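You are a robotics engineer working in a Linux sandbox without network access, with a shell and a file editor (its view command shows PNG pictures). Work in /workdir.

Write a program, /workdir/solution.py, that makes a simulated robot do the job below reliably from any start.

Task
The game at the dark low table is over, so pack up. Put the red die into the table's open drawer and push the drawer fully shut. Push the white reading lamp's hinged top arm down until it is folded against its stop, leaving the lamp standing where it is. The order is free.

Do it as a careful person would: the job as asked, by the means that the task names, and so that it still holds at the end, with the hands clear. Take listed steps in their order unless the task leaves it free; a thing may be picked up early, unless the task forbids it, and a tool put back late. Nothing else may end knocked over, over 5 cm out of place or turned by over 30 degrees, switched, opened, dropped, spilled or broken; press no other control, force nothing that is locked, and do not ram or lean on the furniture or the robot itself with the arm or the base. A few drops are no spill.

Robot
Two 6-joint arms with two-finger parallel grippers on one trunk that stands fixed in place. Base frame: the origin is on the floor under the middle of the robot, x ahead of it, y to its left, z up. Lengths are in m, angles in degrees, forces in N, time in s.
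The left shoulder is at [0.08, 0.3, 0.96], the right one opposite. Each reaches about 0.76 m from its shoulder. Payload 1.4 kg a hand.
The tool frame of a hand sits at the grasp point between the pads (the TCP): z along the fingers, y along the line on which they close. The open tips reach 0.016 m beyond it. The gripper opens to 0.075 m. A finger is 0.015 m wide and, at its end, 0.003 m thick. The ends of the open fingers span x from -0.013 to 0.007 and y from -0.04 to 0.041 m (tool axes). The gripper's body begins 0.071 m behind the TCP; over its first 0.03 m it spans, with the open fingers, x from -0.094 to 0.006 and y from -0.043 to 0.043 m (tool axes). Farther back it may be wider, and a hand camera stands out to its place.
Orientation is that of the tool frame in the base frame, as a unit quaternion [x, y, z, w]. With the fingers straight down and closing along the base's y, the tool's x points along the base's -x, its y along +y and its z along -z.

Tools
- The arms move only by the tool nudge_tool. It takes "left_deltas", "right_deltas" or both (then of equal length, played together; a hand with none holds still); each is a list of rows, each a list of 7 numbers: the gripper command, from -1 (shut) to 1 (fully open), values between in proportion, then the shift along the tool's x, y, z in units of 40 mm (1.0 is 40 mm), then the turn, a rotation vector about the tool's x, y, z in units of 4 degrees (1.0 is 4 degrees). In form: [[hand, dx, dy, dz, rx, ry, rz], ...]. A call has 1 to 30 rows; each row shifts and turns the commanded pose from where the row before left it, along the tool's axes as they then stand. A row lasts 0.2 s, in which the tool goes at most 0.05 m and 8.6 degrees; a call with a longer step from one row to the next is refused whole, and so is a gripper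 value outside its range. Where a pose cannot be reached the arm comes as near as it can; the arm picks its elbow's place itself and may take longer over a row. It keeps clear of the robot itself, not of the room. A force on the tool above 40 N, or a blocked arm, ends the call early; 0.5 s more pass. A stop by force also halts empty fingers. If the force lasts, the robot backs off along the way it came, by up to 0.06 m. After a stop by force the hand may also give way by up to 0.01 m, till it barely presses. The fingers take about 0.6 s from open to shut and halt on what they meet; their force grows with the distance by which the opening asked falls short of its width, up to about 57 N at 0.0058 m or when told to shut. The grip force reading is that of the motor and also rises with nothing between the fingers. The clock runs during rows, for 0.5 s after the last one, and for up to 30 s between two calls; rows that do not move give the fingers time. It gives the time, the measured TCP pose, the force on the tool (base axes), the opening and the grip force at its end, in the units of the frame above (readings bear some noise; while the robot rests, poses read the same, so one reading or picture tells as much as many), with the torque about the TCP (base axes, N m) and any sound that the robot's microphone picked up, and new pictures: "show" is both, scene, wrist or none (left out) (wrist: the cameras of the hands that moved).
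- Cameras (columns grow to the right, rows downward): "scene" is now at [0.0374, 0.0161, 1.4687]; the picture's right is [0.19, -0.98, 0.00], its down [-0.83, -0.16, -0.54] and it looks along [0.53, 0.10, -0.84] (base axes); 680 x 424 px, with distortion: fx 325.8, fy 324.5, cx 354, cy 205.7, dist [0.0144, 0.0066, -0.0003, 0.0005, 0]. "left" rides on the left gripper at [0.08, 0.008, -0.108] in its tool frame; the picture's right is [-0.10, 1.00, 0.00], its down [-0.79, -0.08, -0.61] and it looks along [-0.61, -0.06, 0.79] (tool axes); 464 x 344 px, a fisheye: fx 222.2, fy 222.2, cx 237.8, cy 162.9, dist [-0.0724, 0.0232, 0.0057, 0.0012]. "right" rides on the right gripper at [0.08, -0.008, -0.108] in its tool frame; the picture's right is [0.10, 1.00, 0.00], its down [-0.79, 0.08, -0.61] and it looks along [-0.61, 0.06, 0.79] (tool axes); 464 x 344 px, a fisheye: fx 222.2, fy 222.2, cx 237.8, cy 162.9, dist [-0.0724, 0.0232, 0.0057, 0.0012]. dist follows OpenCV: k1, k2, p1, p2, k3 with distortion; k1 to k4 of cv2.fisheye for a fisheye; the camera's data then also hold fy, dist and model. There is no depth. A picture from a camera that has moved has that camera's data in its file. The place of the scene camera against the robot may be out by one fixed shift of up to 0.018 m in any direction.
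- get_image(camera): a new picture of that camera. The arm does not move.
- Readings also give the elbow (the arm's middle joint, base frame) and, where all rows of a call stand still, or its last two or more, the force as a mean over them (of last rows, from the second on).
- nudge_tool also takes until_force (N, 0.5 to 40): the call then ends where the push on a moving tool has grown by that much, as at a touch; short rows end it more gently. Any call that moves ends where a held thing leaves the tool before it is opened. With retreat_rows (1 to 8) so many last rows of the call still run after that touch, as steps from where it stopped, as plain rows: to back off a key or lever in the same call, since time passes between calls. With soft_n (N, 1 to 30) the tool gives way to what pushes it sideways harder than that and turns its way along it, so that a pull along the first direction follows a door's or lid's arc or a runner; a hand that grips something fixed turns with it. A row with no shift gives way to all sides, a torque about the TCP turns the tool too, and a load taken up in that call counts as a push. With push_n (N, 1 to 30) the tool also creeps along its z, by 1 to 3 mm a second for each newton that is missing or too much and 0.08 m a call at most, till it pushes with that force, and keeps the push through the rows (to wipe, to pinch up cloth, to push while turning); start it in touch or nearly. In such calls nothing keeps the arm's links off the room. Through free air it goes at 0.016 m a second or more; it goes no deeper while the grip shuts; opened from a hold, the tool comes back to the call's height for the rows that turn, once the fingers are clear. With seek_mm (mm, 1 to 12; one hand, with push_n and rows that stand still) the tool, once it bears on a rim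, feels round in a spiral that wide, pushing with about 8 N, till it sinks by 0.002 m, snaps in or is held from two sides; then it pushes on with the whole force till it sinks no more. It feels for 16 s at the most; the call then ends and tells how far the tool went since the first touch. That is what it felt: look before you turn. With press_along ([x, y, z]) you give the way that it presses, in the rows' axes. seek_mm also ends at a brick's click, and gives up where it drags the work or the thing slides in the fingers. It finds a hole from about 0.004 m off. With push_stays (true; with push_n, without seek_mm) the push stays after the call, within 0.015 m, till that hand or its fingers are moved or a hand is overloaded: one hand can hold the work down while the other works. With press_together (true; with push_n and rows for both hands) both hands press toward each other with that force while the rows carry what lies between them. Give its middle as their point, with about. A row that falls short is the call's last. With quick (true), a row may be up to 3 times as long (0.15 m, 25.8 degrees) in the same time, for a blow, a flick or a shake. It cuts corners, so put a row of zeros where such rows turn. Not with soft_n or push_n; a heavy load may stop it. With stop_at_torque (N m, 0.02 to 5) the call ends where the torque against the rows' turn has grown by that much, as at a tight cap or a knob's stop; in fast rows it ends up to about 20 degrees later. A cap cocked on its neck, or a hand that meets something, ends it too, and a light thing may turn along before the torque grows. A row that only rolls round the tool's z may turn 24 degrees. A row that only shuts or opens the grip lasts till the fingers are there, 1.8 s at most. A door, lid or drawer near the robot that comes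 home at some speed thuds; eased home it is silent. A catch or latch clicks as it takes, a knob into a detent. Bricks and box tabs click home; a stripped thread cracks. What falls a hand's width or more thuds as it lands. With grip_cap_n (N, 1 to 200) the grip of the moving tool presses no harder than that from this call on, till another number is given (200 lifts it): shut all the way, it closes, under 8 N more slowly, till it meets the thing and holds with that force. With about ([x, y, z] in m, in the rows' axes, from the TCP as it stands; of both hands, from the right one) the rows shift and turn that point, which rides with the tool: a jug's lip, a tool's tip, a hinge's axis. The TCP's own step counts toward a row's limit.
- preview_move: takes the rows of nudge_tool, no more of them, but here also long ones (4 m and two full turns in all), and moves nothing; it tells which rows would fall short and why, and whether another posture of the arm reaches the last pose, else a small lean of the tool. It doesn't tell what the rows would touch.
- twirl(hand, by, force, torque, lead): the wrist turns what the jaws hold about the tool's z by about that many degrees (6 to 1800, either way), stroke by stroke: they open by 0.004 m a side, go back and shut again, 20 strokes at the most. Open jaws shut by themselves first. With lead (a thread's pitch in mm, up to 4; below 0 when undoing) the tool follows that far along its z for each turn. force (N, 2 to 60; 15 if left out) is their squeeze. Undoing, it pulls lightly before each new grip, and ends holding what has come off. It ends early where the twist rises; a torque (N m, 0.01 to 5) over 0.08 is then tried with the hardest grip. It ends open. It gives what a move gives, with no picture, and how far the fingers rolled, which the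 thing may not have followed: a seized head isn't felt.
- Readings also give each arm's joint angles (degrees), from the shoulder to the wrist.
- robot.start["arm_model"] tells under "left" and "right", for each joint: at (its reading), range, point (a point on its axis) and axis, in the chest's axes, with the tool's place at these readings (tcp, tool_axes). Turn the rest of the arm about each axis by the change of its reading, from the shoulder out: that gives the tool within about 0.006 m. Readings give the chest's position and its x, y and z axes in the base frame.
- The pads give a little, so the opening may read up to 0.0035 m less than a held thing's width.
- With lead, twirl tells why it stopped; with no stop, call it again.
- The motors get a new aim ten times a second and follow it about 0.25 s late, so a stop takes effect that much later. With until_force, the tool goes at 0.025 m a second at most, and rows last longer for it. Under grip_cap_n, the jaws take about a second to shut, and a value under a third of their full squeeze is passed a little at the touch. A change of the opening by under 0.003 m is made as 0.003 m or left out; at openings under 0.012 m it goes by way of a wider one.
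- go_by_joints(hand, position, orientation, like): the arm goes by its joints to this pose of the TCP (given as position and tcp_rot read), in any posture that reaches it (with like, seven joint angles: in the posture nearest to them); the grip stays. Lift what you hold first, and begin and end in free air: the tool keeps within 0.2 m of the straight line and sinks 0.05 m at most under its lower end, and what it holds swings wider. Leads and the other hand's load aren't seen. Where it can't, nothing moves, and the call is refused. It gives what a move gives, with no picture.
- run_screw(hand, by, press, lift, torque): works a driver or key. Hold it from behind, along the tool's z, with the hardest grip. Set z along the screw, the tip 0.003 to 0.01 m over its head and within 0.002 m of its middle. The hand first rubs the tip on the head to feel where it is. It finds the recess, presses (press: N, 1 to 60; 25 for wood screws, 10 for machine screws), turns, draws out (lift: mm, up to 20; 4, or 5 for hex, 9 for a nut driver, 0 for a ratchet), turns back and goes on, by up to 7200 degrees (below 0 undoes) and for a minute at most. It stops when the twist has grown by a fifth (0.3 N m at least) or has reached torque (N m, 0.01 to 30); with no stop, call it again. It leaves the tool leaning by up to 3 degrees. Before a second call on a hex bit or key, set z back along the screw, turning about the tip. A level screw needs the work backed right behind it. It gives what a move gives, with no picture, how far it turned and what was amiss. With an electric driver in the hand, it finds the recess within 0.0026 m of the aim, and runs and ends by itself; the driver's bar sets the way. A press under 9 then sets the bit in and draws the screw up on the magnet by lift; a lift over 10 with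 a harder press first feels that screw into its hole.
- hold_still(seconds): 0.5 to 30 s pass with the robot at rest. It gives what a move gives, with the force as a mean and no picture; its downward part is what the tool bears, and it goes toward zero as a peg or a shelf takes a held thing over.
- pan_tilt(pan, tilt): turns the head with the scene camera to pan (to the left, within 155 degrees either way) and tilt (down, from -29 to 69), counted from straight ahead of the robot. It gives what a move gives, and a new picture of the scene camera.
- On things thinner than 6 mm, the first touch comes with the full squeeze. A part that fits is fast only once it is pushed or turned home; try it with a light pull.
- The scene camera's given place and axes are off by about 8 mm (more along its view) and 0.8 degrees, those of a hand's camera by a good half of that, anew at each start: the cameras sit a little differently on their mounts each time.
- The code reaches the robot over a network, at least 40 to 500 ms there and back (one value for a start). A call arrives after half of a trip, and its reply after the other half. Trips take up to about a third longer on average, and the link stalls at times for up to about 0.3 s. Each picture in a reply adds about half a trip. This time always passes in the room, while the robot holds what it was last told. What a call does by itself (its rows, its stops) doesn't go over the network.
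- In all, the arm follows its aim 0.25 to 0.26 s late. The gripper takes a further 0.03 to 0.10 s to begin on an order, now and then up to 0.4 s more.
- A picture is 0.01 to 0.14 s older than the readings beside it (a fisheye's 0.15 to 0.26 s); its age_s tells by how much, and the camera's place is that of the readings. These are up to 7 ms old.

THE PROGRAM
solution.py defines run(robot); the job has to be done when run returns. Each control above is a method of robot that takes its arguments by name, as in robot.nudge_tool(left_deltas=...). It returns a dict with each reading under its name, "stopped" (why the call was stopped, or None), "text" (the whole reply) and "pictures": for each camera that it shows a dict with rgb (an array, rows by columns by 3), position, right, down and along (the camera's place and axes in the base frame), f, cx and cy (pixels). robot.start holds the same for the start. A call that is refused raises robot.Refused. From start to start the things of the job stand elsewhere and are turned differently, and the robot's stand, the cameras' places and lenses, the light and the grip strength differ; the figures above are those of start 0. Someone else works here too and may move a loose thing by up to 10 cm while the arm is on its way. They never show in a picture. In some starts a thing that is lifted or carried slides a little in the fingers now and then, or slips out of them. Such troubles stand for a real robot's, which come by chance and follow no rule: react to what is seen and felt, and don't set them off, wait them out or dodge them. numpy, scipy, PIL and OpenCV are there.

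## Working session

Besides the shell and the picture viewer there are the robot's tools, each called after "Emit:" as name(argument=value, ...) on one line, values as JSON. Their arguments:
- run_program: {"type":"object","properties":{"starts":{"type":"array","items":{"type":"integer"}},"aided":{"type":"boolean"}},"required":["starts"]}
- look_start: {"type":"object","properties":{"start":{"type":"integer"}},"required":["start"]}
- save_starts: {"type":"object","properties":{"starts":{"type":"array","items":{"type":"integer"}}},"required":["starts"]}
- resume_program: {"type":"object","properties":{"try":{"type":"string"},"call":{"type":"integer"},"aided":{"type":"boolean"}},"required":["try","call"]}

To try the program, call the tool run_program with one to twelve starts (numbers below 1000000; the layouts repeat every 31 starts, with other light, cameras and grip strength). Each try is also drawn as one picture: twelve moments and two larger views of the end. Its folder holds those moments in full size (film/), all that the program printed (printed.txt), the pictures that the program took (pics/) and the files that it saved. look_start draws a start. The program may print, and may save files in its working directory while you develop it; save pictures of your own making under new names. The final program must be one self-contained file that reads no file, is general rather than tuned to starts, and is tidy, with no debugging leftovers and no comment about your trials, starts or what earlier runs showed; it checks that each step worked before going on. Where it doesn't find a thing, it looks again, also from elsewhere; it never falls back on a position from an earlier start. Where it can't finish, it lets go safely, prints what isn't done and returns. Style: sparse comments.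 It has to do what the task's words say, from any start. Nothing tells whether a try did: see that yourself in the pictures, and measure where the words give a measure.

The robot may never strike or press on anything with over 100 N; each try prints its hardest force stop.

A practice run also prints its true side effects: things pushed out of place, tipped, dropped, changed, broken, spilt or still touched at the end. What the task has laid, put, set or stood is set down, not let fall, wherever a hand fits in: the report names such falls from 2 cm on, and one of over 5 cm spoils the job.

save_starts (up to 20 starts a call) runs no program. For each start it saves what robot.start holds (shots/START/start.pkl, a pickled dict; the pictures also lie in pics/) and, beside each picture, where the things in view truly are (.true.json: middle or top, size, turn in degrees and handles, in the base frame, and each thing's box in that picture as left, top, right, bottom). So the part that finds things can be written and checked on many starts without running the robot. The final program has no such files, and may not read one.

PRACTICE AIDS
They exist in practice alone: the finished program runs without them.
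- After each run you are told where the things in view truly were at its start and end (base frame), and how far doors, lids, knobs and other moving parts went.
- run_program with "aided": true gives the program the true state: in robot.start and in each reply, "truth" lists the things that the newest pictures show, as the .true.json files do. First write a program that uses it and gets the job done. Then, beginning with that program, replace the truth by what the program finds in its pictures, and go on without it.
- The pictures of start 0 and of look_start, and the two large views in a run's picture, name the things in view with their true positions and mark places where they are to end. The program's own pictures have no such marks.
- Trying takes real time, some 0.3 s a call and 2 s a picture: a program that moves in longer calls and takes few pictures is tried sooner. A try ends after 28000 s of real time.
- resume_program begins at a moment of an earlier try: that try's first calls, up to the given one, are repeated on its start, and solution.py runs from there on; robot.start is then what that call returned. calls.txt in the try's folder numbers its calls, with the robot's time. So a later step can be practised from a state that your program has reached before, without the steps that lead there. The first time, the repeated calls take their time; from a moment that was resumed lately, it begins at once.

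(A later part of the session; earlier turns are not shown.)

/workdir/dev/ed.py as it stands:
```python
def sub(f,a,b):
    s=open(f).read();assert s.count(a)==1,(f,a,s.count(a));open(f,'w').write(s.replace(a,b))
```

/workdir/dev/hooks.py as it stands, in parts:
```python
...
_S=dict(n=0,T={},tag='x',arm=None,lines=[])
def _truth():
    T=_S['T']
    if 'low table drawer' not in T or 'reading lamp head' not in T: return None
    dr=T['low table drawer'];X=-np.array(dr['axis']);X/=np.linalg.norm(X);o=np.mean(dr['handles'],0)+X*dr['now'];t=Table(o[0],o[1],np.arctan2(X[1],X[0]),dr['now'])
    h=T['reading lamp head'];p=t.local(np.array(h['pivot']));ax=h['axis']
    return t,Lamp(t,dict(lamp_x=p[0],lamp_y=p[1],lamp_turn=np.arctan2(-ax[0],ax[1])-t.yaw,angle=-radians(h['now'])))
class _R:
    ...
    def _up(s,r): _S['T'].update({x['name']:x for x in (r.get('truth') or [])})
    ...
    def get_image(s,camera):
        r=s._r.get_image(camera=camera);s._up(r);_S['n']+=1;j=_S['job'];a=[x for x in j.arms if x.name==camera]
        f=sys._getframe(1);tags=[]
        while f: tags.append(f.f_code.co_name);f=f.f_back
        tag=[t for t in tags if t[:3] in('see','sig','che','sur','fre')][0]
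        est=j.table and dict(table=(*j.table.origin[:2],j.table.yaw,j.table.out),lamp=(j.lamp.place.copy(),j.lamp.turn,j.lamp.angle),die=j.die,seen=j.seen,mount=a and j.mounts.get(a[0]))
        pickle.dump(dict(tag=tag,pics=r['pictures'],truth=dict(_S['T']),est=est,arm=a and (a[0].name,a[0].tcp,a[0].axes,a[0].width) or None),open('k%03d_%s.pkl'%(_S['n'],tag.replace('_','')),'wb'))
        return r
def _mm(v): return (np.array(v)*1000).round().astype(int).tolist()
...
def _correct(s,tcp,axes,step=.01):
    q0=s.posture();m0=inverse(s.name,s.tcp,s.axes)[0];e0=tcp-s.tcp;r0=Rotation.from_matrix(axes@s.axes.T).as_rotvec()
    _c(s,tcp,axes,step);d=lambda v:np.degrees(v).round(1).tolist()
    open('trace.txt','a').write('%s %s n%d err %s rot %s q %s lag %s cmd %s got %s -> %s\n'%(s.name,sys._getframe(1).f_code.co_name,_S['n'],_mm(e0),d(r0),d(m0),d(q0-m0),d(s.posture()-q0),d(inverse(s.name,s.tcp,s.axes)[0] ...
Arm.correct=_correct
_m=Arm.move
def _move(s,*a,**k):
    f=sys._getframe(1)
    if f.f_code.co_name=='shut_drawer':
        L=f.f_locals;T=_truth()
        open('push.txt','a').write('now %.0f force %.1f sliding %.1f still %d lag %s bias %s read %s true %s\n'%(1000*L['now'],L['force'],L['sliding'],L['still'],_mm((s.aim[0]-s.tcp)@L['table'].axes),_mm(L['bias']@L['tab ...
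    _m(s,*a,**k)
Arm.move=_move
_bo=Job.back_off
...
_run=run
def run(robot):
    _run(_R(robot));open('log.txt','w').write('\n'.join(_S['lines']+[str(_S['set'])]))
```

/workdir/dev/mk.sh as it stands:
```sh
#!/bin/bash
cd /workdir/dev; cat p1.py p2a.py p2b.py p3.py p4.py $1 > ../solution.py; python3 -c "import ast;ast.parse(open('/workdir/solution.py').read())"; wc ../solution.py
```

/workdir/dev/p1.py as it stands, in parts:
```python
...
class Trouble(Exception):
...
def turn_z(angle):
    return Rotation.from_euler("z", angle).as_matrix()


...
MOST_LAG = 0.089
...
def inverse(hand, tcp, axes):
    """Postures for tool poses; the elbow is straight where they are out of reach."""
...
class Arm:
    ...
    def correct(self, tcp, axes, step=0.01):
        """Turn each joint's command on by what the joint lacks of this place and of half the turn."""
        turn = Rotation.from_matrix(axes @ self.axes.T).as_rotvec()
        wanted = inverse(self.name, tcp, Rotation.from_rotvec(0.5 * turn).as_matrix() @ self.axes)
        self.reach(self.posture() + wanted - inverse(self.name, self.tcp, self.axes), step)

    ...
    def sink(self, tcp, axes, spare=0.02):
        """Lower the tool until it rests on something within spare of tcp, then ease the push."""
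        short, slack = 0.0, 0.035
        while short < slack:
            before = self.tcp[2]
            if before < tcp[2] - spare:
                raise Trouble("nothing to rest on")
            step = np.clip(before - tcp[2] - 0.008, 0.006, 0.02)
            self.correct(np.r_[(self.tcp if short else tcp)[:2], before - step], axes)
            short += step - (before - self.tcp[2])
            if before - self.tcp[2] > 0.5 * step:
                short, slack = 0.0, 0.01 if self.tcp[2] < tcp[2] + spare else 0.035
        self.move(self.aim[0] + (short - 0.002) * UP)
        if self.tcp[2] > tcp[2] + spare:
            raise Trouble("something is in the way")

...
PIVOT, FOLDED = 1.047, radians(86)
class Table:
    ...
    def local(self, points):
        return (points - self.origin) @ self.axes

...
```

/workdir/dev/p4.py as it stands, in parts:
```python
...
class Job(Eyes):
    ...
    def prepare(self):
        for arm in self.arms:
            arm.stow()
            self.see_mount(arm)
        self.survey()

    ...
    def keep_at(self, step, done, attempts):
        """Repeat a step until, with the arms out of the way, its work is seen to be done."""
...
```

Emit:
run_program(starts=[102,104,105,106,109,113,116,117,118,122])

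```text
start 102: the program ran to its end; ended at 317 s after 210 calls; force stops 0; side effects: none; picture: runs/032_start102/film.png
truly, at the start (base frame, m): dice middle [0.506, 0.098, 0.763], turned 111.0 degrees; inside of the low table drawer top [0.553, 0.055, 0.673], turned -45.0 degrees; low table drawer middle [0.53, 0.032, 0.683], slid to 0.12 (shut 0.0, open 0.22); reading lamp head middle [0.651, 0.012, 1.047], turned to -0.0 degrees (shut -86.0, open 0.0); coaster middle [0.475, 0.062, 0.676], turned -45.0 degrees; reading lamp key middle [0.645, 0.052, 0.776], slid to -0.0 (shut 0.0, open 0.001); reading lamp middle [0.693, 0.054, 0.905], turned -45.0 degrees; low table middle [0.778, 0.28, 0.632], turned -45.0 degrees
truly, at the end (base frame, m): dice middle [0.607, 0.052, 0.681], turned 133.0 degrees; low table drawer middle [0.615, 0.117, 0.683], slid to 0.0 (shut 0.0, open 0.22); reading lamp head middle [0.707, 0.066, 0.962], turned to -85.7 degrees (shut -86.0, open 0.0)
truly, parts that move: low table drawer slides from 0 (shut) to 220 (open) mm: 120 at the start, -0 to 120 on the way, 0 at the end; reading lamp head turns from -86 (shut) to 0 (open) degrees: -0 at the start, -86 to -0 on the way, -85.7 at the end; reading lamp key slides from 0 (shut) to 1 (open) mm: -0 at the start, -0 to -0 on the way, -0 at the end
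Interrupted: the die is not where it was [('put_die', 1068), ('pick', 1087), ('sight_die', 748)]
Done.

start 104: the program ran to its end; ended at 355 s after 230 calls; force stops 0; side effects: none; picture: runs/032_start104/film.png
truly, at the start (base frame, m): dice middle [0.553, 0.049, 0.763], turned -28.0 degrees; inside of the low table drawer top [0.624, -0.016, 0.673], turned -45.0 degrees; low table drawer middle [0.6, -0.039, 0.683], slid to 0.12 (shut 0.0, open 0.22); reading lamp head middle [0.722, -0.059, 1.047], turned to -0.0 degrees (shut -86.0, open 0.0); coaster middle [0.546, -0.008, 0.676], turned -45.0 degrees; cushion middle [0.543, 0.559, 0.564]
truly, at the end (base frame, m): low table drawer middle [0.685, 0.046, 0.683], slid to 0.0 (shut 0.0, open 0.22); reading lamp head middle [0.775, 0.0, 0.962], turned to -84.2 degrees (shut -86.0, open 0.0)
truly, parts that move: low table drawer slides from 0 (shut) to 220 (open) mm: 120 at the start, -0 to 120 on the way, 0 at the end; reading lamp head turns from -86 (shut) to 0 (open) degrees: -0 at the start, -84.2 to -0 on the way, -84.2 at the end; reading lamp key slides from 0 (shut) to 1 (open) mm: -0 at the start, -0 to -0 on the way, -0 at the end
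Interrupted: stopped in row 2 (right hand): the arm was blocked [('fold_lamp', 1014), ('turn_head', 1038), ('_move', 1249), ('move', 228)]
Interrupted: stopped in row 2 (right hand): the arm was blocked [('fold_lamp', 1014), ('turn_head', 1038), ('_move', 1249), ('move', 228)]
Interrupted: stopped in row 9 (right hand): the arm was blocked [('fold_lamp', 1014), ('turn_head', 1038), ('_move', 1249), ('move', 228)]
Interrupted: the die is not where it was [('put_die', 1068), ('pick', 1087), ('sight_die', 748)]
Done.

start 105: the program ran to its end; ended at 232 s after 172 calls; force stops 0; side effects: none; picture: runs/032_start105/film.png
truly, at the start (base frame, m): dice middle [0.546, 0.035, 0.763], turned -64.0 degrees; inside of the low table drawer top [0.553, 0.055, 0.673], turned -45.0 degrees; low table drawer middle [0.53, 0.032, 0.683], slid to 0.12 (shut 0.0, open 0.22); reading lamp head middle [0.651, 0.012, 1.047], turned to -0.0 degrees (shut -86.0, open 0.0); coaster middle [0.475, 0.062, 0.676], turned -45.0 degrees; reading lamp key middle [0.645, 0.052, 0.776], slid to -0.0 (shut 0.0, open 0.001); reading lamp middle [0.693, 0.054, 0.905], turned -45.0 degrees; low table middle [0.778, 0.28, 0.632], turned -45.0 degrees
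truly, at the end (base frame, m): low table drawer middle [0.615, 0.117, 0.683], slid to 0.0 (shut 0.0, open 0.22); reading lamp head middle [0.707, 0.069, 0.962], turned to -86.0 degrees (shut -86.0, open 0.0)
truly, parts that move: low table drawer slides from 0 (shut) to 220 (open) mm: 120 at the start, -0 to 120 on the way, 0 at the end; reading lamp head turns from -86 (shut) to 0 (open) degrees: -0 at the start, -86 to -0 on the way, -86 at the end; reading lamp key slides from 0 (shut) to 1 (open) mm: -0 at the start, -0 to -0 on the way, -0 at the end
Interrupted: stopped in row 2 (right hand): the arm was blocked [('fold_lamp', 1014), ('turn_head', 1038), ('_move', 1249), ('move', 228)]
Done.

start 106: the program ran to its end; ended at 329 s after 180 calls; force stops 0; side effects: none; picture: runs/032_start106/film.png
truly, at the start (base frame, m): dice middle [0.608, 0.089, 0.763], turned 54.0 degrees; inside of the low table drawer top [0.553, 0.055, 0.673], turned -45.0 degrees; low table drawer middle [0.53, 0.032, 0.683], slid to 0.12 (shut 0.0, open 0.22); reading lamp head middle [0.651, 0.012, 1.047], turned to -0.0 degrees (shut -86.0, open 0.0); coaster middle [0.475, 0.062, 0.676], turned -45.0 degrees; reading lamp key middle [0.645, 0.052, 0.776], slid to -0.0 (shut 0.0, open 0.001); reading lamp middle [0.693, 0.054, 0.905], turned -45.0 degrees; low table middle [0.778, 0.28, 0.632], turned -45.0 degrees
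truly, at the end (base frame, m): dice middle [0.611, 0.053, 0.681], turned 129.0 degrees; low table drawer middle [0.615, 0.117, 0.683], slid to 0.0 (shut 0.0, open 0.22); reading lamp head middle [0.709, 0.068, 0.962], turned to -86.0 degrees (shut -86.0, open 0.0)
truly, parts that move: low table drawer slides from 0 (shut) to 220 (open) mm: 120 at the start, -0 to 120 on the way, 0 at the end; reading lamp head turns from -86 (shut) to 0 (open) degrees: -0 at the start, -86 to -0 on the way, -86 at the end; reading lamp key slides from 0 (shut) to 1 (open) mm: -0 at the start, -0 to -0 on the way, -0 at the end
Interrupted: the die is not where it was [('put_die', 1068), ('pick', 1085), ('sight_die', 748)]
Done.

start 109: the program ran to its end; ended at 245 s after 174 calls; force stops 0; side effects: none; picture: runs/032_start109/film.png
truly, at the start (base frame, m): dice middle [0.581, 0.112, 0.763], turned -60.0 degrees; inside of the low table drawer top [0.553, 0.055, 0.673], turned -45.0 degrees; low table drawer middle [0.53, 0.032, 0.683], slid to 0.12 (shut 0.0, open 0.22); reading lamp head middle [0.651, 0.012, 1.047], turned to -0.0 degrees (shut -86.0, open 0.0); coaster middle [0.475, 0.062, 0.676], turned -45.0 degrees; reading lamp key middle [0.645, 0.052, 0.776], slid to -0.0 (shut 0.0, open 0.001); reading lamp middle [0.693, 0.054, 0.905], turned -45.0 degrees; low table middle [0.778, 0.28, 0.632], turned -45.0 degrees
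truly, at the end (base frame, m): dice middle [0.607, 0.048, 0.681], turned 43.0 degrees; low table drawer middle [0.615, 0.117, 0.683], slid to 0.0 (shut 0.0, open 0.22); reading lamp head middle [0.71, 0.069, 0.962], turned to -86.0 degrees (shut -86.0, open 0.0)
truly, parts that move: low table drawer slides from 0 (shut) to 220 (open) mm: 120 at the start, -0 to 120 on the way, 0 at the end; reading lamp head turns from -86 (shut) to 0 (open) degrees: -0 at the start, -86 to -0 on the way, -86 at the end; reading lamp key slides from 0 (shut) to 1 (open) mm: -0 at the start, -0 to -0 on the way, -0 at the end
Done.

start 113: the program ran to its end; ended at 734 s after 607 calls; force stops 8, the hardest at 43 N; side effects: none; picture: runs/032_start113/film.png
truly, at the start (base frame, m): dice middle [0.606, 0.064, 0.763], turned -96.0 degrees; inside of the low table drawer top [0.55, -0.058, 0.673], turned -135.0 degrees; low table drawer middle [0.527, -0.035, 0.683], slid to 0.12 (shut 0.0, open 0.22); reading lamp head middle [0.507, -0.156, 1.047], turned to -0.0 degrees (shut -86.0, open 0.0); reading lamp middle [0.549, -0.198, 0.905], turned -135.0 degrees; reading lamp key middle [0.547, -0.15, 0.776], slid to -0.0 (shut 0.0, open 0.001); coaster middle [0.557, 0.02, 0.676], turned -135.0 degrees; bolster middle [0.535, -0.52, 0.582]; low table middle [0.775, -0.283, 0.632], turned -135.0 degrees
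truly, at the end (base frame, m): dice middle [0.636, 0.051, 0.763], turned -102.0 degrees; low table drawer middle [0.527, -0.035, 0.683], slid to 0.1197 (shut 0.0, open 0.22); reading lamp head middle [0.563, -0.212, 0.962], turned to -85.9 degrees (shut -86.0, open 0.0)
truly, parts that move: low table drawer slides from 0 (shut) to 220 (open) mm: 120 at the start, 119.7 to 120 on the way, 119.7 at the end; reading lamp head turns from -86 (shut) to 0 (open) degrees: -0 at the start, -86 to -0 on the way, -85.9 at the end; reading lamp key slides from 0 (shut) to 1 (open) mm: -0 at the start, -0 to -0 on the way, -0 at the end
Interrupted: stopped in row 2 (left hand): the force on the tool passed its limit at 40 N (the readings are from after the stop) [('put_die', 1071), ('carry', 1117), ('sink', 252), ('_correct', 1240)]
Interrupted: stopped in row 1 (left hand): the force on the tool passed its limit at 43 N (the readings are from after the stop) [('put_die', 1071), ('carry', 1117), ('sink', 252), ('_correct', 1240)]
Interrupted: stopped in row 1 (left hand): the force on the tool passed its limit at 43 N (the readings are from after the stop) [('put_die', 1071), ('carry', 1117), ('sink', 252), ('_correct', 1240)]
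Interrupted: stopped in row 1 (left hand): the force on the tool passed its limit at 41 N (the readings are from after the stop) [('put_die', 1071), ('carry', 1117), ('sink', 252), ('_correct', 1240)]
Interrupted: stopped in row 2 (left hand): the force on the tool passed its limit at 41 N (the readings are from after the stop) [('put_die', 1071), ('carry', 1117), ('sink', 252), ('_correct', 1240)]
Interrupted: stopped in row 2 (left hand): the force on the tool passed its limit at 43 N (the readings are from after the stop) [('put_die', 1071), ('carry', 1117), ('sink', 252), ('_correct', 1240)]
Interrupted: stopped in row 2 (left hand): the force on the tool passed its limit at 43 N (the readings are from after the stop) [('put_die', 1071), ('carry', 1117), ('sink', 252), ('_correct', 1240)]
Not done: put the die into the drawer; shut the drawer

start 116: the program ran to its end; ended at 243 s after 176 calls; force stops 0; side effects: none; picture: runs/032_start116/film.png
truly, at the start (base frame, m): dice middle [0.566, 0.192, 0.763], turned -7.0 degrees; inside of the low table drawer top [0.553, 0.055, 0.673], turned -45.0 degrees; low table drawer middle [0.53, 0.032, 0.683], slid to 0.12 (shut 0.0, open 0.22); reading lamp head middle [0.651, 0.012, 1.047], turned to -0.0 degrees (shut -86.0, open 0.0); coaster middle [0.475, 0.062, 0.676], turned -45.0 degrees; reading lamp key middle [0.645, 0.052, 0.776], slid to -0.0 (shut 0.0, open 0.001); reading lamp middle [0.693, 0.054, 0.905], turned -45.0 degrees; low table middle [0.778, 0.28, 0.632], turned -45.0 degrees
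truly, at the end (base frame, m): dice middle [0.609, 0.053, 0.681], turned 37.0 degrees; low table drawer middle [0.615, 0.117, 0.683], slid to 0.0 (shut 0.0, open 0.22); reading lamp head middle [0.708, 0.067, 0.962], turned to -86.0 degrees (shut -86.0, open 0.0)
truly, parts that move: low table drawer slides from 0 (shut) to 220 (open) mm: 120 at the start, -0 to 120 on the way, 0 at the end; reading lamp head turns from -86 (shut) to 0 (open) degrees: -0 at the start, -86 to -0 on the way, -86 at the end; reading lamp key slides from 0 (shut) to 1 (open) mm: -0 at the start, -0 to -0 on the way, -0 at the end
Done.

start 117: the program ran to its end; ended at 229 s after 175 calls; force stops 1, the hardest at 40 N; side effects: none; picture: runs/032_start117/film.png
truly, at the start (base frame, m): dice middle [0.578, 0.275, 0.763], turned 84.0 degrees; inside of the low table drawer top [0.553, 0.055, 0.673], turned -45.0 degrees; low table drawer middle [0.53, 0.032, 0.683], slid to 0.12 (shut 0.0, open 0.22); reading lamp head middle [0.651, 0.012, 1.047], turned to -0.0 degrees (shut -86.0, open 0.0); coaster middle [0.475, 0.062, 0.676], turned -45.0 degrees; reading lamp key middle [0.645, 0.052, 0.776], slid to -0.0 (shut 0.0, open 0.001); reading lamp middle [0.693, 0.054, 0.905], turned -45.0 degrees; low table middle [0.778, 0.28, 0.632], turned -45.0 degrees
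truly, at the end (base frame, m): dice middle [0.61, 0.054, 0.681], turned 132.0 degrees; low table drawer middle [0.615, 0.117, 0.683], slid to 0.0 (shut 0.0, open 0.22); reading lamp head middle [0.708, 0.068, 0.962], turned to -86.0 degrees (shut -86.0, open 0.0)
truly, parts that move: low table drawer slides from 0 (shut) to 220 (open) mm: 120 at the start, -0 to 120 on the way, 0 at the end; reading lamp head turns from -86 (shut) to 0 (open) degrees: -0 at the start, -86 to -0 on the way, -86 at the end; reading lamp key slides from 0 (shut) to 1 (open) mm: -0 at the start, -0 to -0 on the way, -0 at the end
Interrupted: stopped in row 2 (right hand): the force on the tool passed its limit at 40 N (the readings are from after the stop) [('fold_lamp', 1015), ('_move', 1249), ('move', 228), ('reach', 225)]
Done.

start 118: the program ran to its end; ended at 253 s after 189 calls; force stops 0; side effects: none; picture: runs/032_start118/film.png
truly, at the start (base frame, m): dice middle [0.505, 0.038, 0.763], turned 47.0 degrees; inside of the low table drawer top [0.553, 0.055, 0.673], turned -45.0 degrees; low table drawer middle [0.53, 0.032, 0.683], slid to 0.12 (shut 0.0, open 0.22); reading lamp head middle [0.651, 0.012, 1.047], turned to -0.0 degrees (shut -86.0, open 0.0); coaster middle [0.475, 0.062, 0.676], turned -45.0 degrees; reading lamp middle [0.693, 0.054, 0.905], turned -45.0 degrees; low table middle [0.778, 0.28, 0.632], turned -45.0 degrees
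truly, at the end (base frame, m): dice middle [0.609, 0.053, 0.681], turned 129.0 degrees; low table drawer middle [0.615, 0.117, 0.683], slid to 0.0 (shut 0.0, open 0.22); reading lamp head middle [0.708, 0.067, 0.962], turned to -86.0 degrees (shut -86.0, open 0.0)
truly, parts that move: low table drawer slides from 0 (shut) to 220 (open) mm: 120 at the start, -0 to 120 on the way, 0 at the end; reading lamp head turns from -86 (shut) to 0 (open) degrees: -0 at the start, -86 to -0 on the way, -86 at the end; reading lamp key slides from 0 (shut) to 1 (open) mm: -0 at the start, -0 to -0 on the way, -0 at the end
Interrupted: the die is not where it was [('put_die', 1068), ('pick', 1085), ('sight_die', 748)]
Done.

start 122: the program ran to its end; ended at 355 s after 219 calls; force stops 0; side effects: none; picture: runs/032_start122/film.png
truly, at the start (base frame, m): dice middle [0.603, 0.088, 0.763], turned 134.0 degrees; inside of the low table drawer top [0.553, 0.055, 0.673], turned -45.0 degrees; low table drawer middle [0.53, 0.032, 0.683], slid to 0.12 (shut 0.0, open 0.22); reading lamp head middle [0.651, 0.012, 1.047], turned to -0.0 degrees (shut -86.0, open 0.0); coaster middle [0.475, 0.062, 0.676], turned -45.0 degrees; reading lamp key middle [0.645, 0.052, 0.776], slid to -0.0 (shut 0.0, open 0.001); reading lamp middle [0.693, 0.054, 0.905], turned -45.0 degrees; low table middle [0.778, 0.28, 0.632], turned -45.0 degrees
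truly, at the end (base frame, m): dice middle [0.609, 0.049, 0.681], turned -140.0 degrees; low table drawer middle [0.615, 0.117, 0.683], slid to 0.0 (shut 0.0, open 0.22); reading lamp head middle [0.709, 0.068, 0.962], turned to -86.0 degrees (shut -86.0, open 0.0)
truly, parts that move: low table drawer slides from 0 (shut) to 220 (open) mm: 120 at the start, -0 to 120 on the way, 0 at the end; reading lamp head turns from -86 (shut) to 0 (open) degrees: -0 at the start, -86 to -0 on the way, -86 at the end; reading lamp key slides from 0 (shut) to 1 (open) mm: -0 at the start, -0 to -0 on the way, -0 at the end
Interrupted: the die is not where it was [('put_die', 1068), ('pick', 1085), ('sight_die', 748)]
Done.
```

```bash
cd /workdir/runs && head -32 032_start113/log.txt | cut -c1-220; grep -E "^left" 032_start113/trace.txt | awk '/ carry /{c=1} c' | head -16 | cut -c6-230
```

```text
table [504, -16] out 120  home False
see ang -0.6 turn -0.2 at [185, -98, 0]
sight ang -0.7 turn 0.0 at [185, -98, 15]
sight ang -0.6 turn -0.0 at [185, -98, 20]
 pushed to 62.2 hinge 1.19 lag 66
see ang 61.3 turn -0.8 at [183, -98, 0]
sight ang 62.1 turn 0.6 at [183, -98, 23]
 pushed to 89.1 hinge 0.98 lag 78
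see ang 86.8 turn -0.9 at [183, -98, 0]
die [15, 132, 763]  
table [504, -35] out 120  home False
die [28, 144, 773]  ('tcp', [-12, -14, 60])
die [25, 140, 777]  ('tcp', [3, 3, 65])
die [19, 137, 778]  ('tcp', [5, 2, 25])
die [14, 135, 778]  ('tcp', [5, 1, 6])
 grip left 15
 stop: lag before 28 asked 44 step 16 dq [0.0, -7.0, -1.0, -5.0, 1.0, -0.0] rot 1 F [-0.8  1.   2.5]
Interrupted: stopped in row 2 (left hand): the force on the tool passed its limit at 40 N (the readings are from after the stop); the commanded pose is now the measured one [('put_die', 1071), ('carry', 1117), ('sink', 2
die [20, 132, 763]  
table [504, -36] out 120  home False
die [34, 144, 775]  ('tcp', [-13, -14, 60])
die [34, 142, 778]  ('tcp', [-2, 1, 66])
die [26, 138, 779]  ('tcp', [6, 3, 27])
die [20, 137, 778]  ('tcp', [8, 2, 5])
die [19, 136, 779]  ('tcp', [1, 0, 4])
 grip left 15
 stop: lag before 33 asked 42 step 10 dq [0.0, -7.0, -1.0, -8.0, 1.0, -1.0] rot 2 F [0.9 1.2 3. ]
Interrupted: stopped in row 1 (left hand): the force on the tool passed its limit at 43 N (the readings are from after the stop); the commanded pose is now the measured one [('put_die', 1071), ('carry', 1117), ('sink', 2
die [25, 136, 763]  
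table [504, -35] out 120  home False
die [47, 152, 773]  ('tcp', [-22, -16, 62])
die [33, 144, 777]  ('tcp', [-2, 4, 34])
carry n16 err [-30, -31, 0] rot [-0.4, -0.9, -10.3] q [-26.9, 26.8, 37.1, 45.8, 13.1, -18.9] lag [-0.2, 0.6, -0.7, 0.5, 0.0, -0.3] cmd [-3.9, 4.9, 9.7, -5.6, -0.7, 1.1] got [-4.0, 4.4, 8.9, -4.9, -0.2, 0.4] -> [0, 0, 1]
carry n16 err [-30, -31, 1] rot [-0.7, -1.6, -16.1] q [-30.9, 31.2, 46.0, 40.9, 12.9, -18.5] lag [-0.1, 1.0, 0.0, -0.2, -0.4, 0.4] cmd [-3.7, 4.2, 8.3, -5.7, -2.4, 3.7] got [-3.7, 3.6, 7.0, -4.8, -2.2, 3.7] -> [-2, 0, 0]
carry n16 err [-32, -31, 0] rot [-1.0, -1.8, -18.5] q [-34.6, 34.8, 53.0, 36.1, 10.7, -14.8] lag [-0.1, 1.6, 1.3, -1.1, -0.5, 0.4] cmd [-3.8, 3.3, 7.0, -5.4, -3.2, 4.6] got [-3.8, 3.6, 7.4, -5.6, -3.3, 4.6] -> [1, 0, 0]
carry n16 err [-29, -32, 0] rot [-0.8, -1.8, -19.5] q [-38.4, 38.3, 60.5, 30.5, 7.4, -10.2] lag [-0.2, 1.4, 0.9, -0.8, -0.4, 0.4] cmd [-3.7, 1.6, 3.5, -3.4, -3.5, 5.0] got [-3.5, 1.6, 3.7, -3.6, -3.7, 5.4] -> [-1, -2, 1]
_settle n16 err [-35, 33, 1] rot [-0.5, -0.9, -9.5] q [-41.8, 39.9, 64.2, 26.9, 3.7, -4.8] lag [-0.4, 1.4, 0.7, -0.7, -0.2, -0.0] cmd [0.9, 10.1, 18.6, -9.2, -3.5, 4.4] got [0.5, 10.6, 18.7, -8.9, -3.7, 4.2] -> [3, 3, -3]
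_settle n16 err [2, 2, -2] rot [0.1, -0.6, -4.4] q [-41.3, 50.5, 82.9, 18.0, -0.1, -0.7] lag [0.0, 0.9, 0.6, -1.0, 0.0, 0.3] cmd [0.6, -0.2, 0.3, -0.7, -1.6, 2.3] got [0.5, -0.0, 0.6, -1.1, -1.2, 2.2] -> [0, 0, -1]
sink n16 err [1, 1, -20] rot [0.0, 0.0, -2.5] q [-40.8, 50.4, 83.4, 17.0, -1.3, 1.5] lag [0.1, 0.7, 0.4, -0.6, -0.4, 0.4] cmd [0.4, -2.5, 0.9, -3.3, -1.1, 1.3] got [0.3, -0.8, 1.0, -3.8, -1.1, 1.3] -> [-4, 4, -15]
sink n16 err [0, 0, -20] rot [1.4, 1.5, -1.2] q [-40.5, 49.6, 84.4, 13.2, -2.4, 2.8] lag [0.2, -0.9, 0.3, -0.2, -0.4, 0.4] cmd [0.1, -2.9, -0.5, -1.4, -0.4, 0.5] got [0.3, -3.3, 0.1, -1.2, -0.8, 0.6] -> [4, -4, 7]
sink n16 err [0, 0, -20] rot [0.1, -0.2, -0.4] q [-40.2, 46.3, 84.5, 12.0, -3.1, 3.4] lag [0.0, -0.6, -0.3, -0.4, -0.0, 0.3] cmd [0.0, -2.8, 0.5, -3.3, -0.1, 0.2] got [-0.1, -2.7, 0.1, -3.2, -0.0, 0.5] -> [-2, 2, -3]
sink n16 err [-2, 2, -20] rot [0.2, 0.4, 0.0] q [-40.3, 43.7, 84.6, 8.8, -3.2, 3.9] lag [0.1, -0.7, 0.1, -0.5, -0.1, 0.0] cmd [0.0, -2.6, 0.8, -3.2, -0.1, -0.0] got [-0.0, -2.5, 0.8, -3.4, 0.1, -0.1] -> [-1, 1, -1]
sink n16 err [-1, 1, -20] rot [0.3, 0.5, -0.1] q [-40.3, 41.2, 85.4, 5.4, -3.1, 3.8] lag [0.1, -0.8, 0.1, -0.2, -0.2, 0.1] cmd [0.0, -3.0, -0.1, -2.6, -0.1, 0.0] got [-0.1, -3.0, 0.1, -2.7, 0.1, -0.0] -> [2, 0, 1]
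sink n16 err [2, 0, -20] rot [-0.0, 0.2, -0.0] q [-40.4, 38.2, 85.5, 2.7, -3.0, 3.8] lag [0.3, -0.8, -0.1, -0.1, -0.3, 0.2] cmd [0.2, -3.4, -1.0, -2.4, -0.2, 0.1] got [0.2, -2.5, -0.9, -1.7, -0.3, 0.1] -> [-1, 1, -6]
sink n16 err [-1, 1, -18] rot [0.2, 0.1, 0.0] q [-40.2, 35.6, 84.5, 1.0, -3.4, 3.9] lag [0.3, -1.7, -0.2, -0.9, -0.2, 0.2] cmd [-0.0, -2.9, -0.5, -2.3, 0.1, 0.0] got [0.1, -0.4, -0.1, -0.3, -0.5, 0.3] -> [0, 1, -16]
_settle n16 err [0, 0, 100] rot [0.0, 0.0, 0.0] q [-40.2, 35.7, 84.2, 1.9, -4.1, 4.5] lag [0.0, 0.0, 0.0, 0.0, 0.0, 0.0] cmd [0.0, 14.3, -1.3, 15.6, -0.0, 0.0] got [0.0, 13.2, 0.2, 13.5, 0.1, -0.1] -> [3, -3, 14]
_settle n16 err [3, -3, 14] rot [-0.4, -0.4, -0.2] q [-40.2, 48.9, 84.4, 15.4, -4.0, 4.4] lag [-0.0, 1.1, -1.5, 2.0, -0.1, 0.1] cmd [-0.0, 1.0, -1.8, 2.5, -0.1, 0.1] got [-0.0, 1.1, -2.0, 3.0, -0.1, 0.1] -> [0, 0, -1]
carry n16 err [40, 22, 0] rot [0.3, 0.7, 10.5] q [-40.3, 50.0, 82.3, 18.4, -4.1, 4.4] lag [0.0, 1.0, -1.3, 1.6, -0.1, 0.1] cmd [4.4, -3.5, -6.4, 3.3, 0.5, -0.7] got [4.3, -1.7, -5.7, 2.6, 0.5, -0.4] -> [-1, 3, -13]
```

View /workdir/runs/032_start113/film.png

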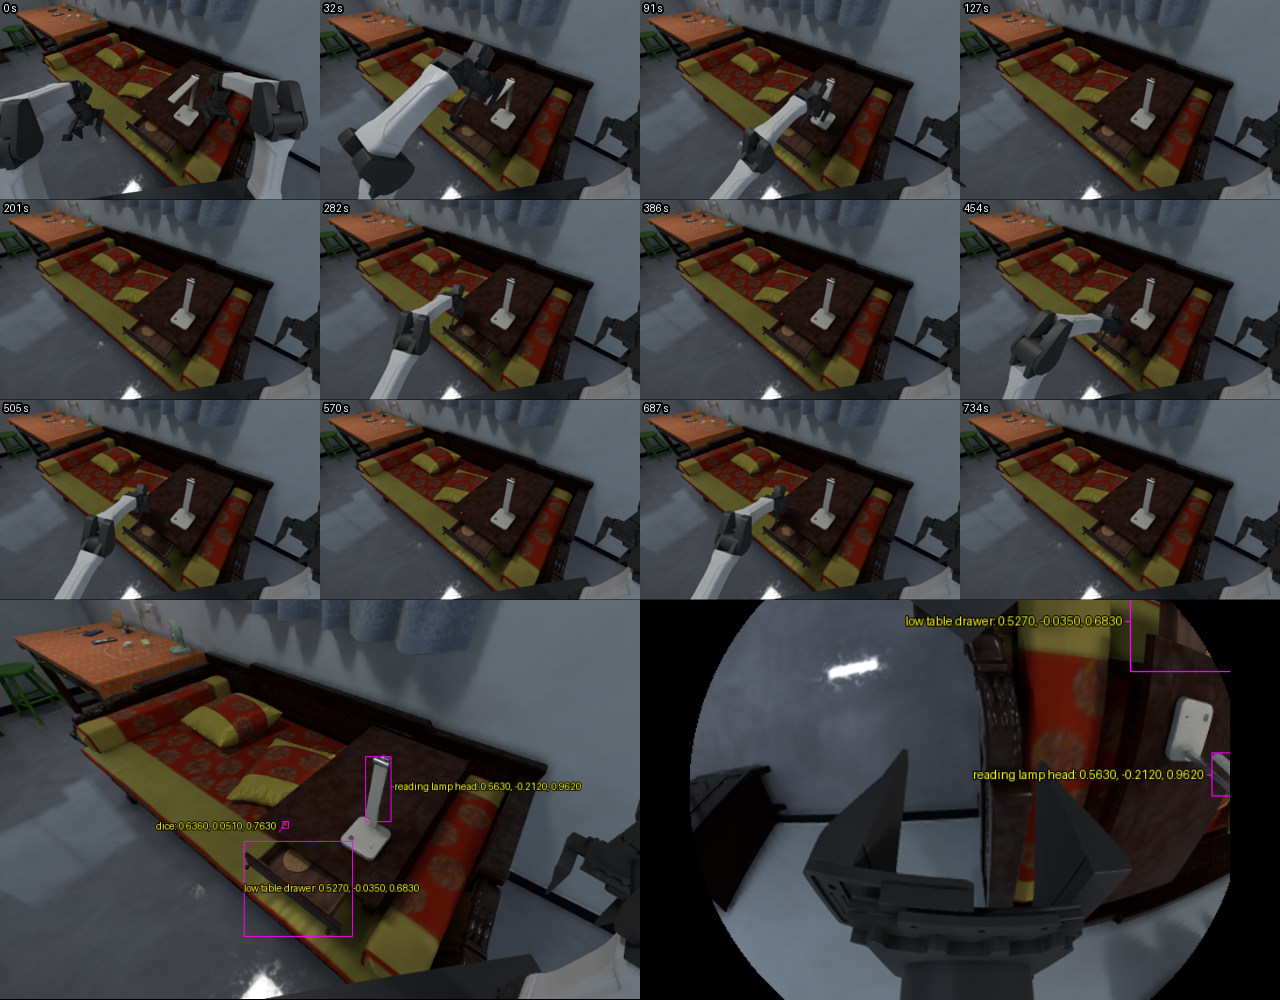

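```bash
cd /workdir/runs && head -22 032_start104/log.txt | cut -c1-150; echo; head -14 032_start117/log.txt | cut -c1-150; echo; head -14 032_start105/log.txt | cut -c1-150; for r in 032*; do echo -n "$r "; tail -4 $r/push.txt 2>/dev/null| awk '{printf "%s/%s/%s/%s%s%s  ", $2,$4,$6,$18,$19,$20}'; echo; done
```

```text
table [581, -64] out 122  home False
see ang -0.1 turn 0.2 at [186, -102, 0]
sight ang -0.8 turn -0.0 at [186, -102, -8]
sight ang -0.9 turn -0.1 at [186, -102, -9]
 pushed to 63.6 hinge 1.46 lag 74
see ang 62.0 turn 0.5 at [184, -101, 0]
sight ang 62.8 turn -0.5 at [184, -101, -9]
 stop: lag before 82 asked 85 step 13 dq [1.0, -7.0, 1.0, -2.0, 0.0, 3.0] rot 7 F [7.2 2.  0.3]
Interrupted: stopped in row 2 (right hand): the arm was blocked; the commanded pose is now the measured one [('fold_lamp', 1014), ('turn_head', 1038),
see ang 77.2 turn -3.3 at [186, -101, 0]
 stop: lag before 81 asked 84 step 12 dq [1.0, -12.0, -14.0, 9.0, -0.0, 2.0] rot 8 F [2.1 0.1 0.5]
Interrupted: stopped in row 2 (right hand): the arm was blocked; the commanded pose is now the measured one [('fold_lamp', 1014), ('turn_head', 1038),
see ang 85.9 turn -7.7 at [185, -100, 0]
 stop: lag before 5 asked 86 step 81 dq [1.0, -12.0, -14.0, 13.0, 0.0, 1.0] rot 11 F [-5.  -1.5  4.1]
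Interrupted: stopped in row 9 (right hand): the arm was blocked; the commanded pose is now the measured one [('fold_lamp', 1014), ('turn_head', 1038),
see ang 86.1 turn -9.2 at [186, -100, 0]
die [60, 96, 763]  
table [582, -59] out 122  home False
die [54, 93, 758]  ('tcp', [7, 3, 78])
die [57, 93, 758]  ('tcp', [-2, 0, 73])
Interrupted: the die is not where it was [('put_die', 1068), ('pick', 1087), ('sight_die', 748)]
die [80, 172, 763]  

table [504, 17] out 121  home False
see ang -0.3 turn -0.2 at [184, -101, 0]
sight ang -0.5 turn 0.0 at [184, -101, 7]
sight ang -0.4 turn -0.1 at [184, -101, 9]
 pushed to 60.0 hinge 1.12 lag 62
see ang 60.6 turn 0.4 at [183, -100, 0]
sight ang 61.7 turn -0.0 at [183, -100, 13]
 pushed to 93.4 hinge 0.90 lag 118
 stop: lag before 118 asked 0 step 118 dq [0.0, 0.0, 0.0, 0.0, -0.0, -0.0] rot 0 F [-12.1  -6.8  -2.2]
Interrupted: stopped in row 2 (right hand): the force on the tool passed its limit at 40 N (the readings are from after the stop); the commanded pose 
see ang 88.0 turn -0.2 at [184, -103, 0]
die [235, 140, 763]  
table [512, 17] out 121  home False
die [228, 138, 762]  ('tcp', [8, 3, 68])

table [501, -3] out 122  home False
see ang -0.2 turn 0.1 at [185, -101, 0]
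sight ang -0.5 turn 0.1 at [185, -101, -9]
sight ang -0.1 turn -0.1 at [185, -101, -10]
 pushed to 59.0 hinge 1.70 lag 85
see ang 61.0 turn 0.3 at [184, -100, 0]
sight ang 61.7 turn -0.7 at [184, -100, -8]
 stop: lag before 78 asked 88 step 13 dq [1.0, -12.0, -12.0, 10.0, -1.0, 1.0] rot 10 F [2.5 0.5 0.5]
Interrupted: stopped in row 2 (right hand): the arm was blocked; the commanded pose is now the measured one [('fold_lamp', 1014), ('turn_head', 1038),
see ang 87.8 turn -0.8 at [183, -102, 0]
die [45, -12, 763]  
table [514, 9] out 122  home False
die [40, -8, 759]  ('tcp', [7, -5, 74])
die [40, -9, 759]  ('tcp', [-1, -1, 72])
032_start102 28/9.9/4.7/[-19.6,2.9,5.7]  29/11.7/4.7/[-15.7,-2.7,1.5]  29/13.4/4.7/[-16.1,-3.1,-0.9]  29/15.2/4.7/[-21.2,-0.6,3.3]  
032_start104 27/10.3/5.3/[-13.6,-2.9,-2.2]  27/12.1/5.3/[-17.7,0.0,2.6]  28/13.9/5.3/[-14.4,-2.9,-1.3]  28/15.6/5.3/[-18.9,-2.6,-0.9]  
032_start105 29/6.2/4.6/[-17.6,3.1,8.0]  30/8.0/4.6/[-16.4,1.2,5.6]  30/9.7/4.6/[-15.6,-0.0,3.4]  30/11.6/4.6/[-22.9,3.4,7.9]  
032_start106 10/7.9/7.9/[-21.8,3.0,12.4]  11/9.6/7.9/[-20.6,0.8,10.3]  11/11.3/7.9/[-20.2,1.2,8.1]  11/13.1/7.9/[-26.0,2.5,9.9]  
032_start109 17/4.6/3.2/[-15.3,3.1,9.0]  18/6.3/3.2/[-17.7,2.6,8.2]  18/8.1/3.2/[-19.0,2.0,8.7]  18/9.8/3.2/[-27.6,4.0,14.1]  
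032_start113 
032_start116 23/9.1/9.1/[-22.2,4.1,11.3]  23/10.8/9.1/[-16.1,-2.0,3.2]  23/12.6/9.1/[-26.8,4.0,12.8]  23/14.3/9.1/[-23.0,-0.1,8.4]  
032_start117 0/7.7/7.7/[-17.3,4.4,10.9]  0/9.6/7.7/[-22.0,4.7,12.3]  1/11.2/7.7/[-19.6,1.2,5.7]  1/13.0/7.7/[-24.0,3.0,8.7]  
032_start118 11/9.5/6.2/[-21.3,3.9,9.6]  12/11.2/6.2/[-17.9,1.0,4.7]  12/13.0/6.2/[-21.8,2.4,6.7]  12/14.7/6.2/[-26.4,3.3,9.8]  
032_start122 22/7.8/7.8/[-18.7,6.2,12.3]  22/9.4/7.8/[-20.2,4.0,9.1]  23/11.2/7.8/[-21.4,3.1,5.9]  23/13.0/7.8/[-23.0,4.0,10.4]  
```

```bash
cd /workdir/dev && python3 - <<'E'
from ed import sub
sub('p1.py','''        short, slack = 0.0, 0.035
        while short < slack:
            before = self.tcp[2]
            if before < tcp[2] - spare:
                raise Trouble("nothing to rest on")
            step = np.clip(before - tcp[2] - 0.008, 0.006, 0.02)
            self.correct(np.r_[(self.tcp if short else tcp)[:2], before - step], axes)
            short += step - (before - self.tcp[2])
            if before - self.tcp[2] > 0.5 * step:
                short, slack = 0.0, 0.01 if self.tcp[2] < tcp[2] + spare else 0.035
''','''        short, slack = 0.0, 0.035
        while short < slack and not (short and self.force[2] > 22):
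            before = self.tcp[2]
            if before < tcp[2] - spare:
                raise Trouble("nothing to rest on")
            step = np.clip(before - tcp[2] - 0.012 - 2 * short, 0.006, 0.02)
            self.correct(np.r_[(self.tcp if short else tcp)[:2], before - step], axes)
            short += step - (before - self.tcp[2])
            if before - self.tcp[2] > 0.5 * step:
                short, slack = 0.0, 0.01 if self.tcp[2] < tcp[2] + spare else 0.035
''')
sub('hooks.py','''got %s -> %s\\n'%''','''got %s -> %s F %s\\n'%''')
sub('hooks.py''',''',_mm(tcp-s.tcp)))
Arm.correct''',''',_mm(tcp-s.tcp),s.force.round().tolist()))
Arm.correct''')
sub('hooks.py','''    _m(s,*a,**k)
Arm.move''','''    if f.f_code.co_name=='turn_head':
        L=f.f_locals;l=L['lamp'];A=turn_z(l.yaw);t0=s.tcp;q0=inverse(s.name,s.tcp,s.axes)[0];end='BLOCK'
        try: _m(s,*a,**k);end=''
        finally:
            T=None
            if _S['T']: s.robot._up(s.robot._r.get_image(camera='scene'));T=_truth()
            i=np.maximum(L['lags'],MOST_LAG).argmin();q=inverse(s.name,a[0],a[1])[0];d=lambda v:np.degrees(v).round().astype(int).tolist()
            open('fold.txt','a').write('now %.1f tq %.2f load %s asked %d %s after %d q %s dq %s F %s %s %s\\n'%(np.degrees(L['now']),L['torque'],(L['loads'][i]@A).round()[[0,2]].tolist(),1000*L['lags'][i],_mm((a[0]-t0)@A),1000*np.linalg.norm(a[0]-s.tcp),d(q0[1:4]),d(q-inverse(s.name,s.tcp,s.axes)[0]),(s.force@A).round().tolist(),T and 'true %.1f %.1f %s'%(np.degrees(T[1].angle),np.degrees(T[1].turn),_mm(T[0].local(np.array(_S['T']['reading lamp head']['pivot']))-[.184,-.1,PIVOT])),end))
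        return
    _m(s,*a,**k)
Arm.move''')
sub('hooks.py','''def run(robot):
    _run(_R(robot))''','''ONLY=0
def run(robot):
    if ONLY:
        j=Job(_R(robot));j.prepare();j.keep_at(j.fold_lamp,j.lamp_folded,5);return
    _run(_R(robot))''')
E
sed 's/^ONLY=0/ONLY=1/' hooks.py > hooks_lamp.py; ./mk.sh hooks_lamp.py
```

```text
 1288  7612 64956 ../solution.py
```

Emit:
run_program(starts=[104,117], aided=true)

```text
start 104: the program ran to its end; ended at 201 s after 143 calls; force stops 0; side effects: none; picture: runs/033_start104/film.png
truly, at the start (base frame, m): dice middle [0.553, 0.049, 0.763], turned -28.0 degrees; inside of the low table drawer top [0.624, -0.016, 0.673], turned -45.0 degrees; low table drawer middle [0.6, -0.039, 0.683], slid to 0.12 (shut 0.0, open 0.22); reading lamp head middle [0.722, -0.059, 1.047], turned to -0.0 degrees (shut -86.0, open 0.0); coaster middle [0.546, -0.008, 0.676], turned -45.0 degrees; cushion middle [0.543, 0.559, 0.564]
truly, at the end (base frame, m): dice middle [0.553, 0.049, 0.763], turned -28.0 degrees; low table drawer middle [0.6, -0.039, 0.683], slid to 0.12 (shut 0.0, open 0.22); reading lamp head middle [0.776, 0.0, 0.962], turned to -82.9 degrees (shut -86.0, open 0.0)
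truly, parts that move: low table drawer slides from 0 (shut) to 220 (open) mm: 120 at the start, 120 to 120 on the way, 120 at the end; reading lamp head turns from -86 (shut) to 0 (open) degrees: -0 at the start, -82.9 to -0 on the way, -82.9 at the end; reading lamp key slides from 0 (shut) to 1 (open) mm: -0 at the start, -0 to -0 on the way, -0 at the end
Interrupted: stopped in row 3 (right hand): the arm was blocked [('fold_lamp', 1014), ('turn_head', 1038), ('_move', 1251), ('move', 228)]
Interrupted: stopped in row 8 (right hand): the arm was blocked [('fold_lamp', 1014), ('turn_head', 1038), ('_move', 1251), ('move', 228)]
Interrupted: stopped in row 9 (right hand): the arm was blocked [('fold_lamp', 1014), ('turn_head', 1038), ('_move', 1251), ('move', 228)]

start 117: the program ran to its end; ended at 113 s after 106 calls; force stops 2, the hardest at 40 N; side effects: none; picture: runs/033_start117/film.png
truly, at the start (base frame, m): dice middle [0.578, 0.275, 0.763], turned 84.0 degrees; inside of the low table drawer top [0.553, 0.055, 0.673], turned -45.0 degrees; low table drawer middle [0.53, 0.032, 0.683], slid to 0.12 (shut 0.0, open 0.22); reading lamp head middle [0.651, 0.012, 1.047], turned to -0.0 degrees (shut -86.0, open 0.0); coaster middle [0.475, 0.062, 0.676], turned -45.0 degrees; reading lamp key middle [0.645, 0.052, 0.776], slid to -0.0 (shut 0.0, open 0.001); reading lamp middle [0.693, 0.054, 0.905], turned -45.0 degrees; low table middle [0.778, 0.28, 0.632], turned -45.0 degrees
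truly, at the end (base frame, m): dice middle [0.578, 0.275, 0.763], turned 84.0 degrees; low table drawer middle [0.53, 0.032, 0.683], slid to 0.12 (shut 0.0, open 0.22); reading lamp head middle [0.708, 0.068, 0.962], turned to -86.0 degrees (shut -86.0, open 0.0)
truly, parts that move: low table drawer slides from 0 (shut) to 220 (open) mm: 120 at the start, 120 to 120 on the way, 120 at the end; reading lamp head turns from -86 (shut) to 0 (open) degrees: -0 at the start, -86 to -0 on the way, -86 at the end; reading lamp key slides from 0 (shut) to 1 (open) mm: -0 at the start, -0 to -0 on the way, -0 at the end
Interrupted: stopped in row 3 (right hand): the force on the tool passed its limit at 40 N (the readings are from after the stop) [('fold_lamp', 1014), ('turn_head', 1038), ('_move', 1251), ('move', 228)]
Interrupted: back_off stopped in row 1 (right hand): the force on the tool passed its limit at 40 N (the readings are from after the stop) [('back_off', 967), ('_move', 1258), ('move', 228), ('reach', 225)]
```

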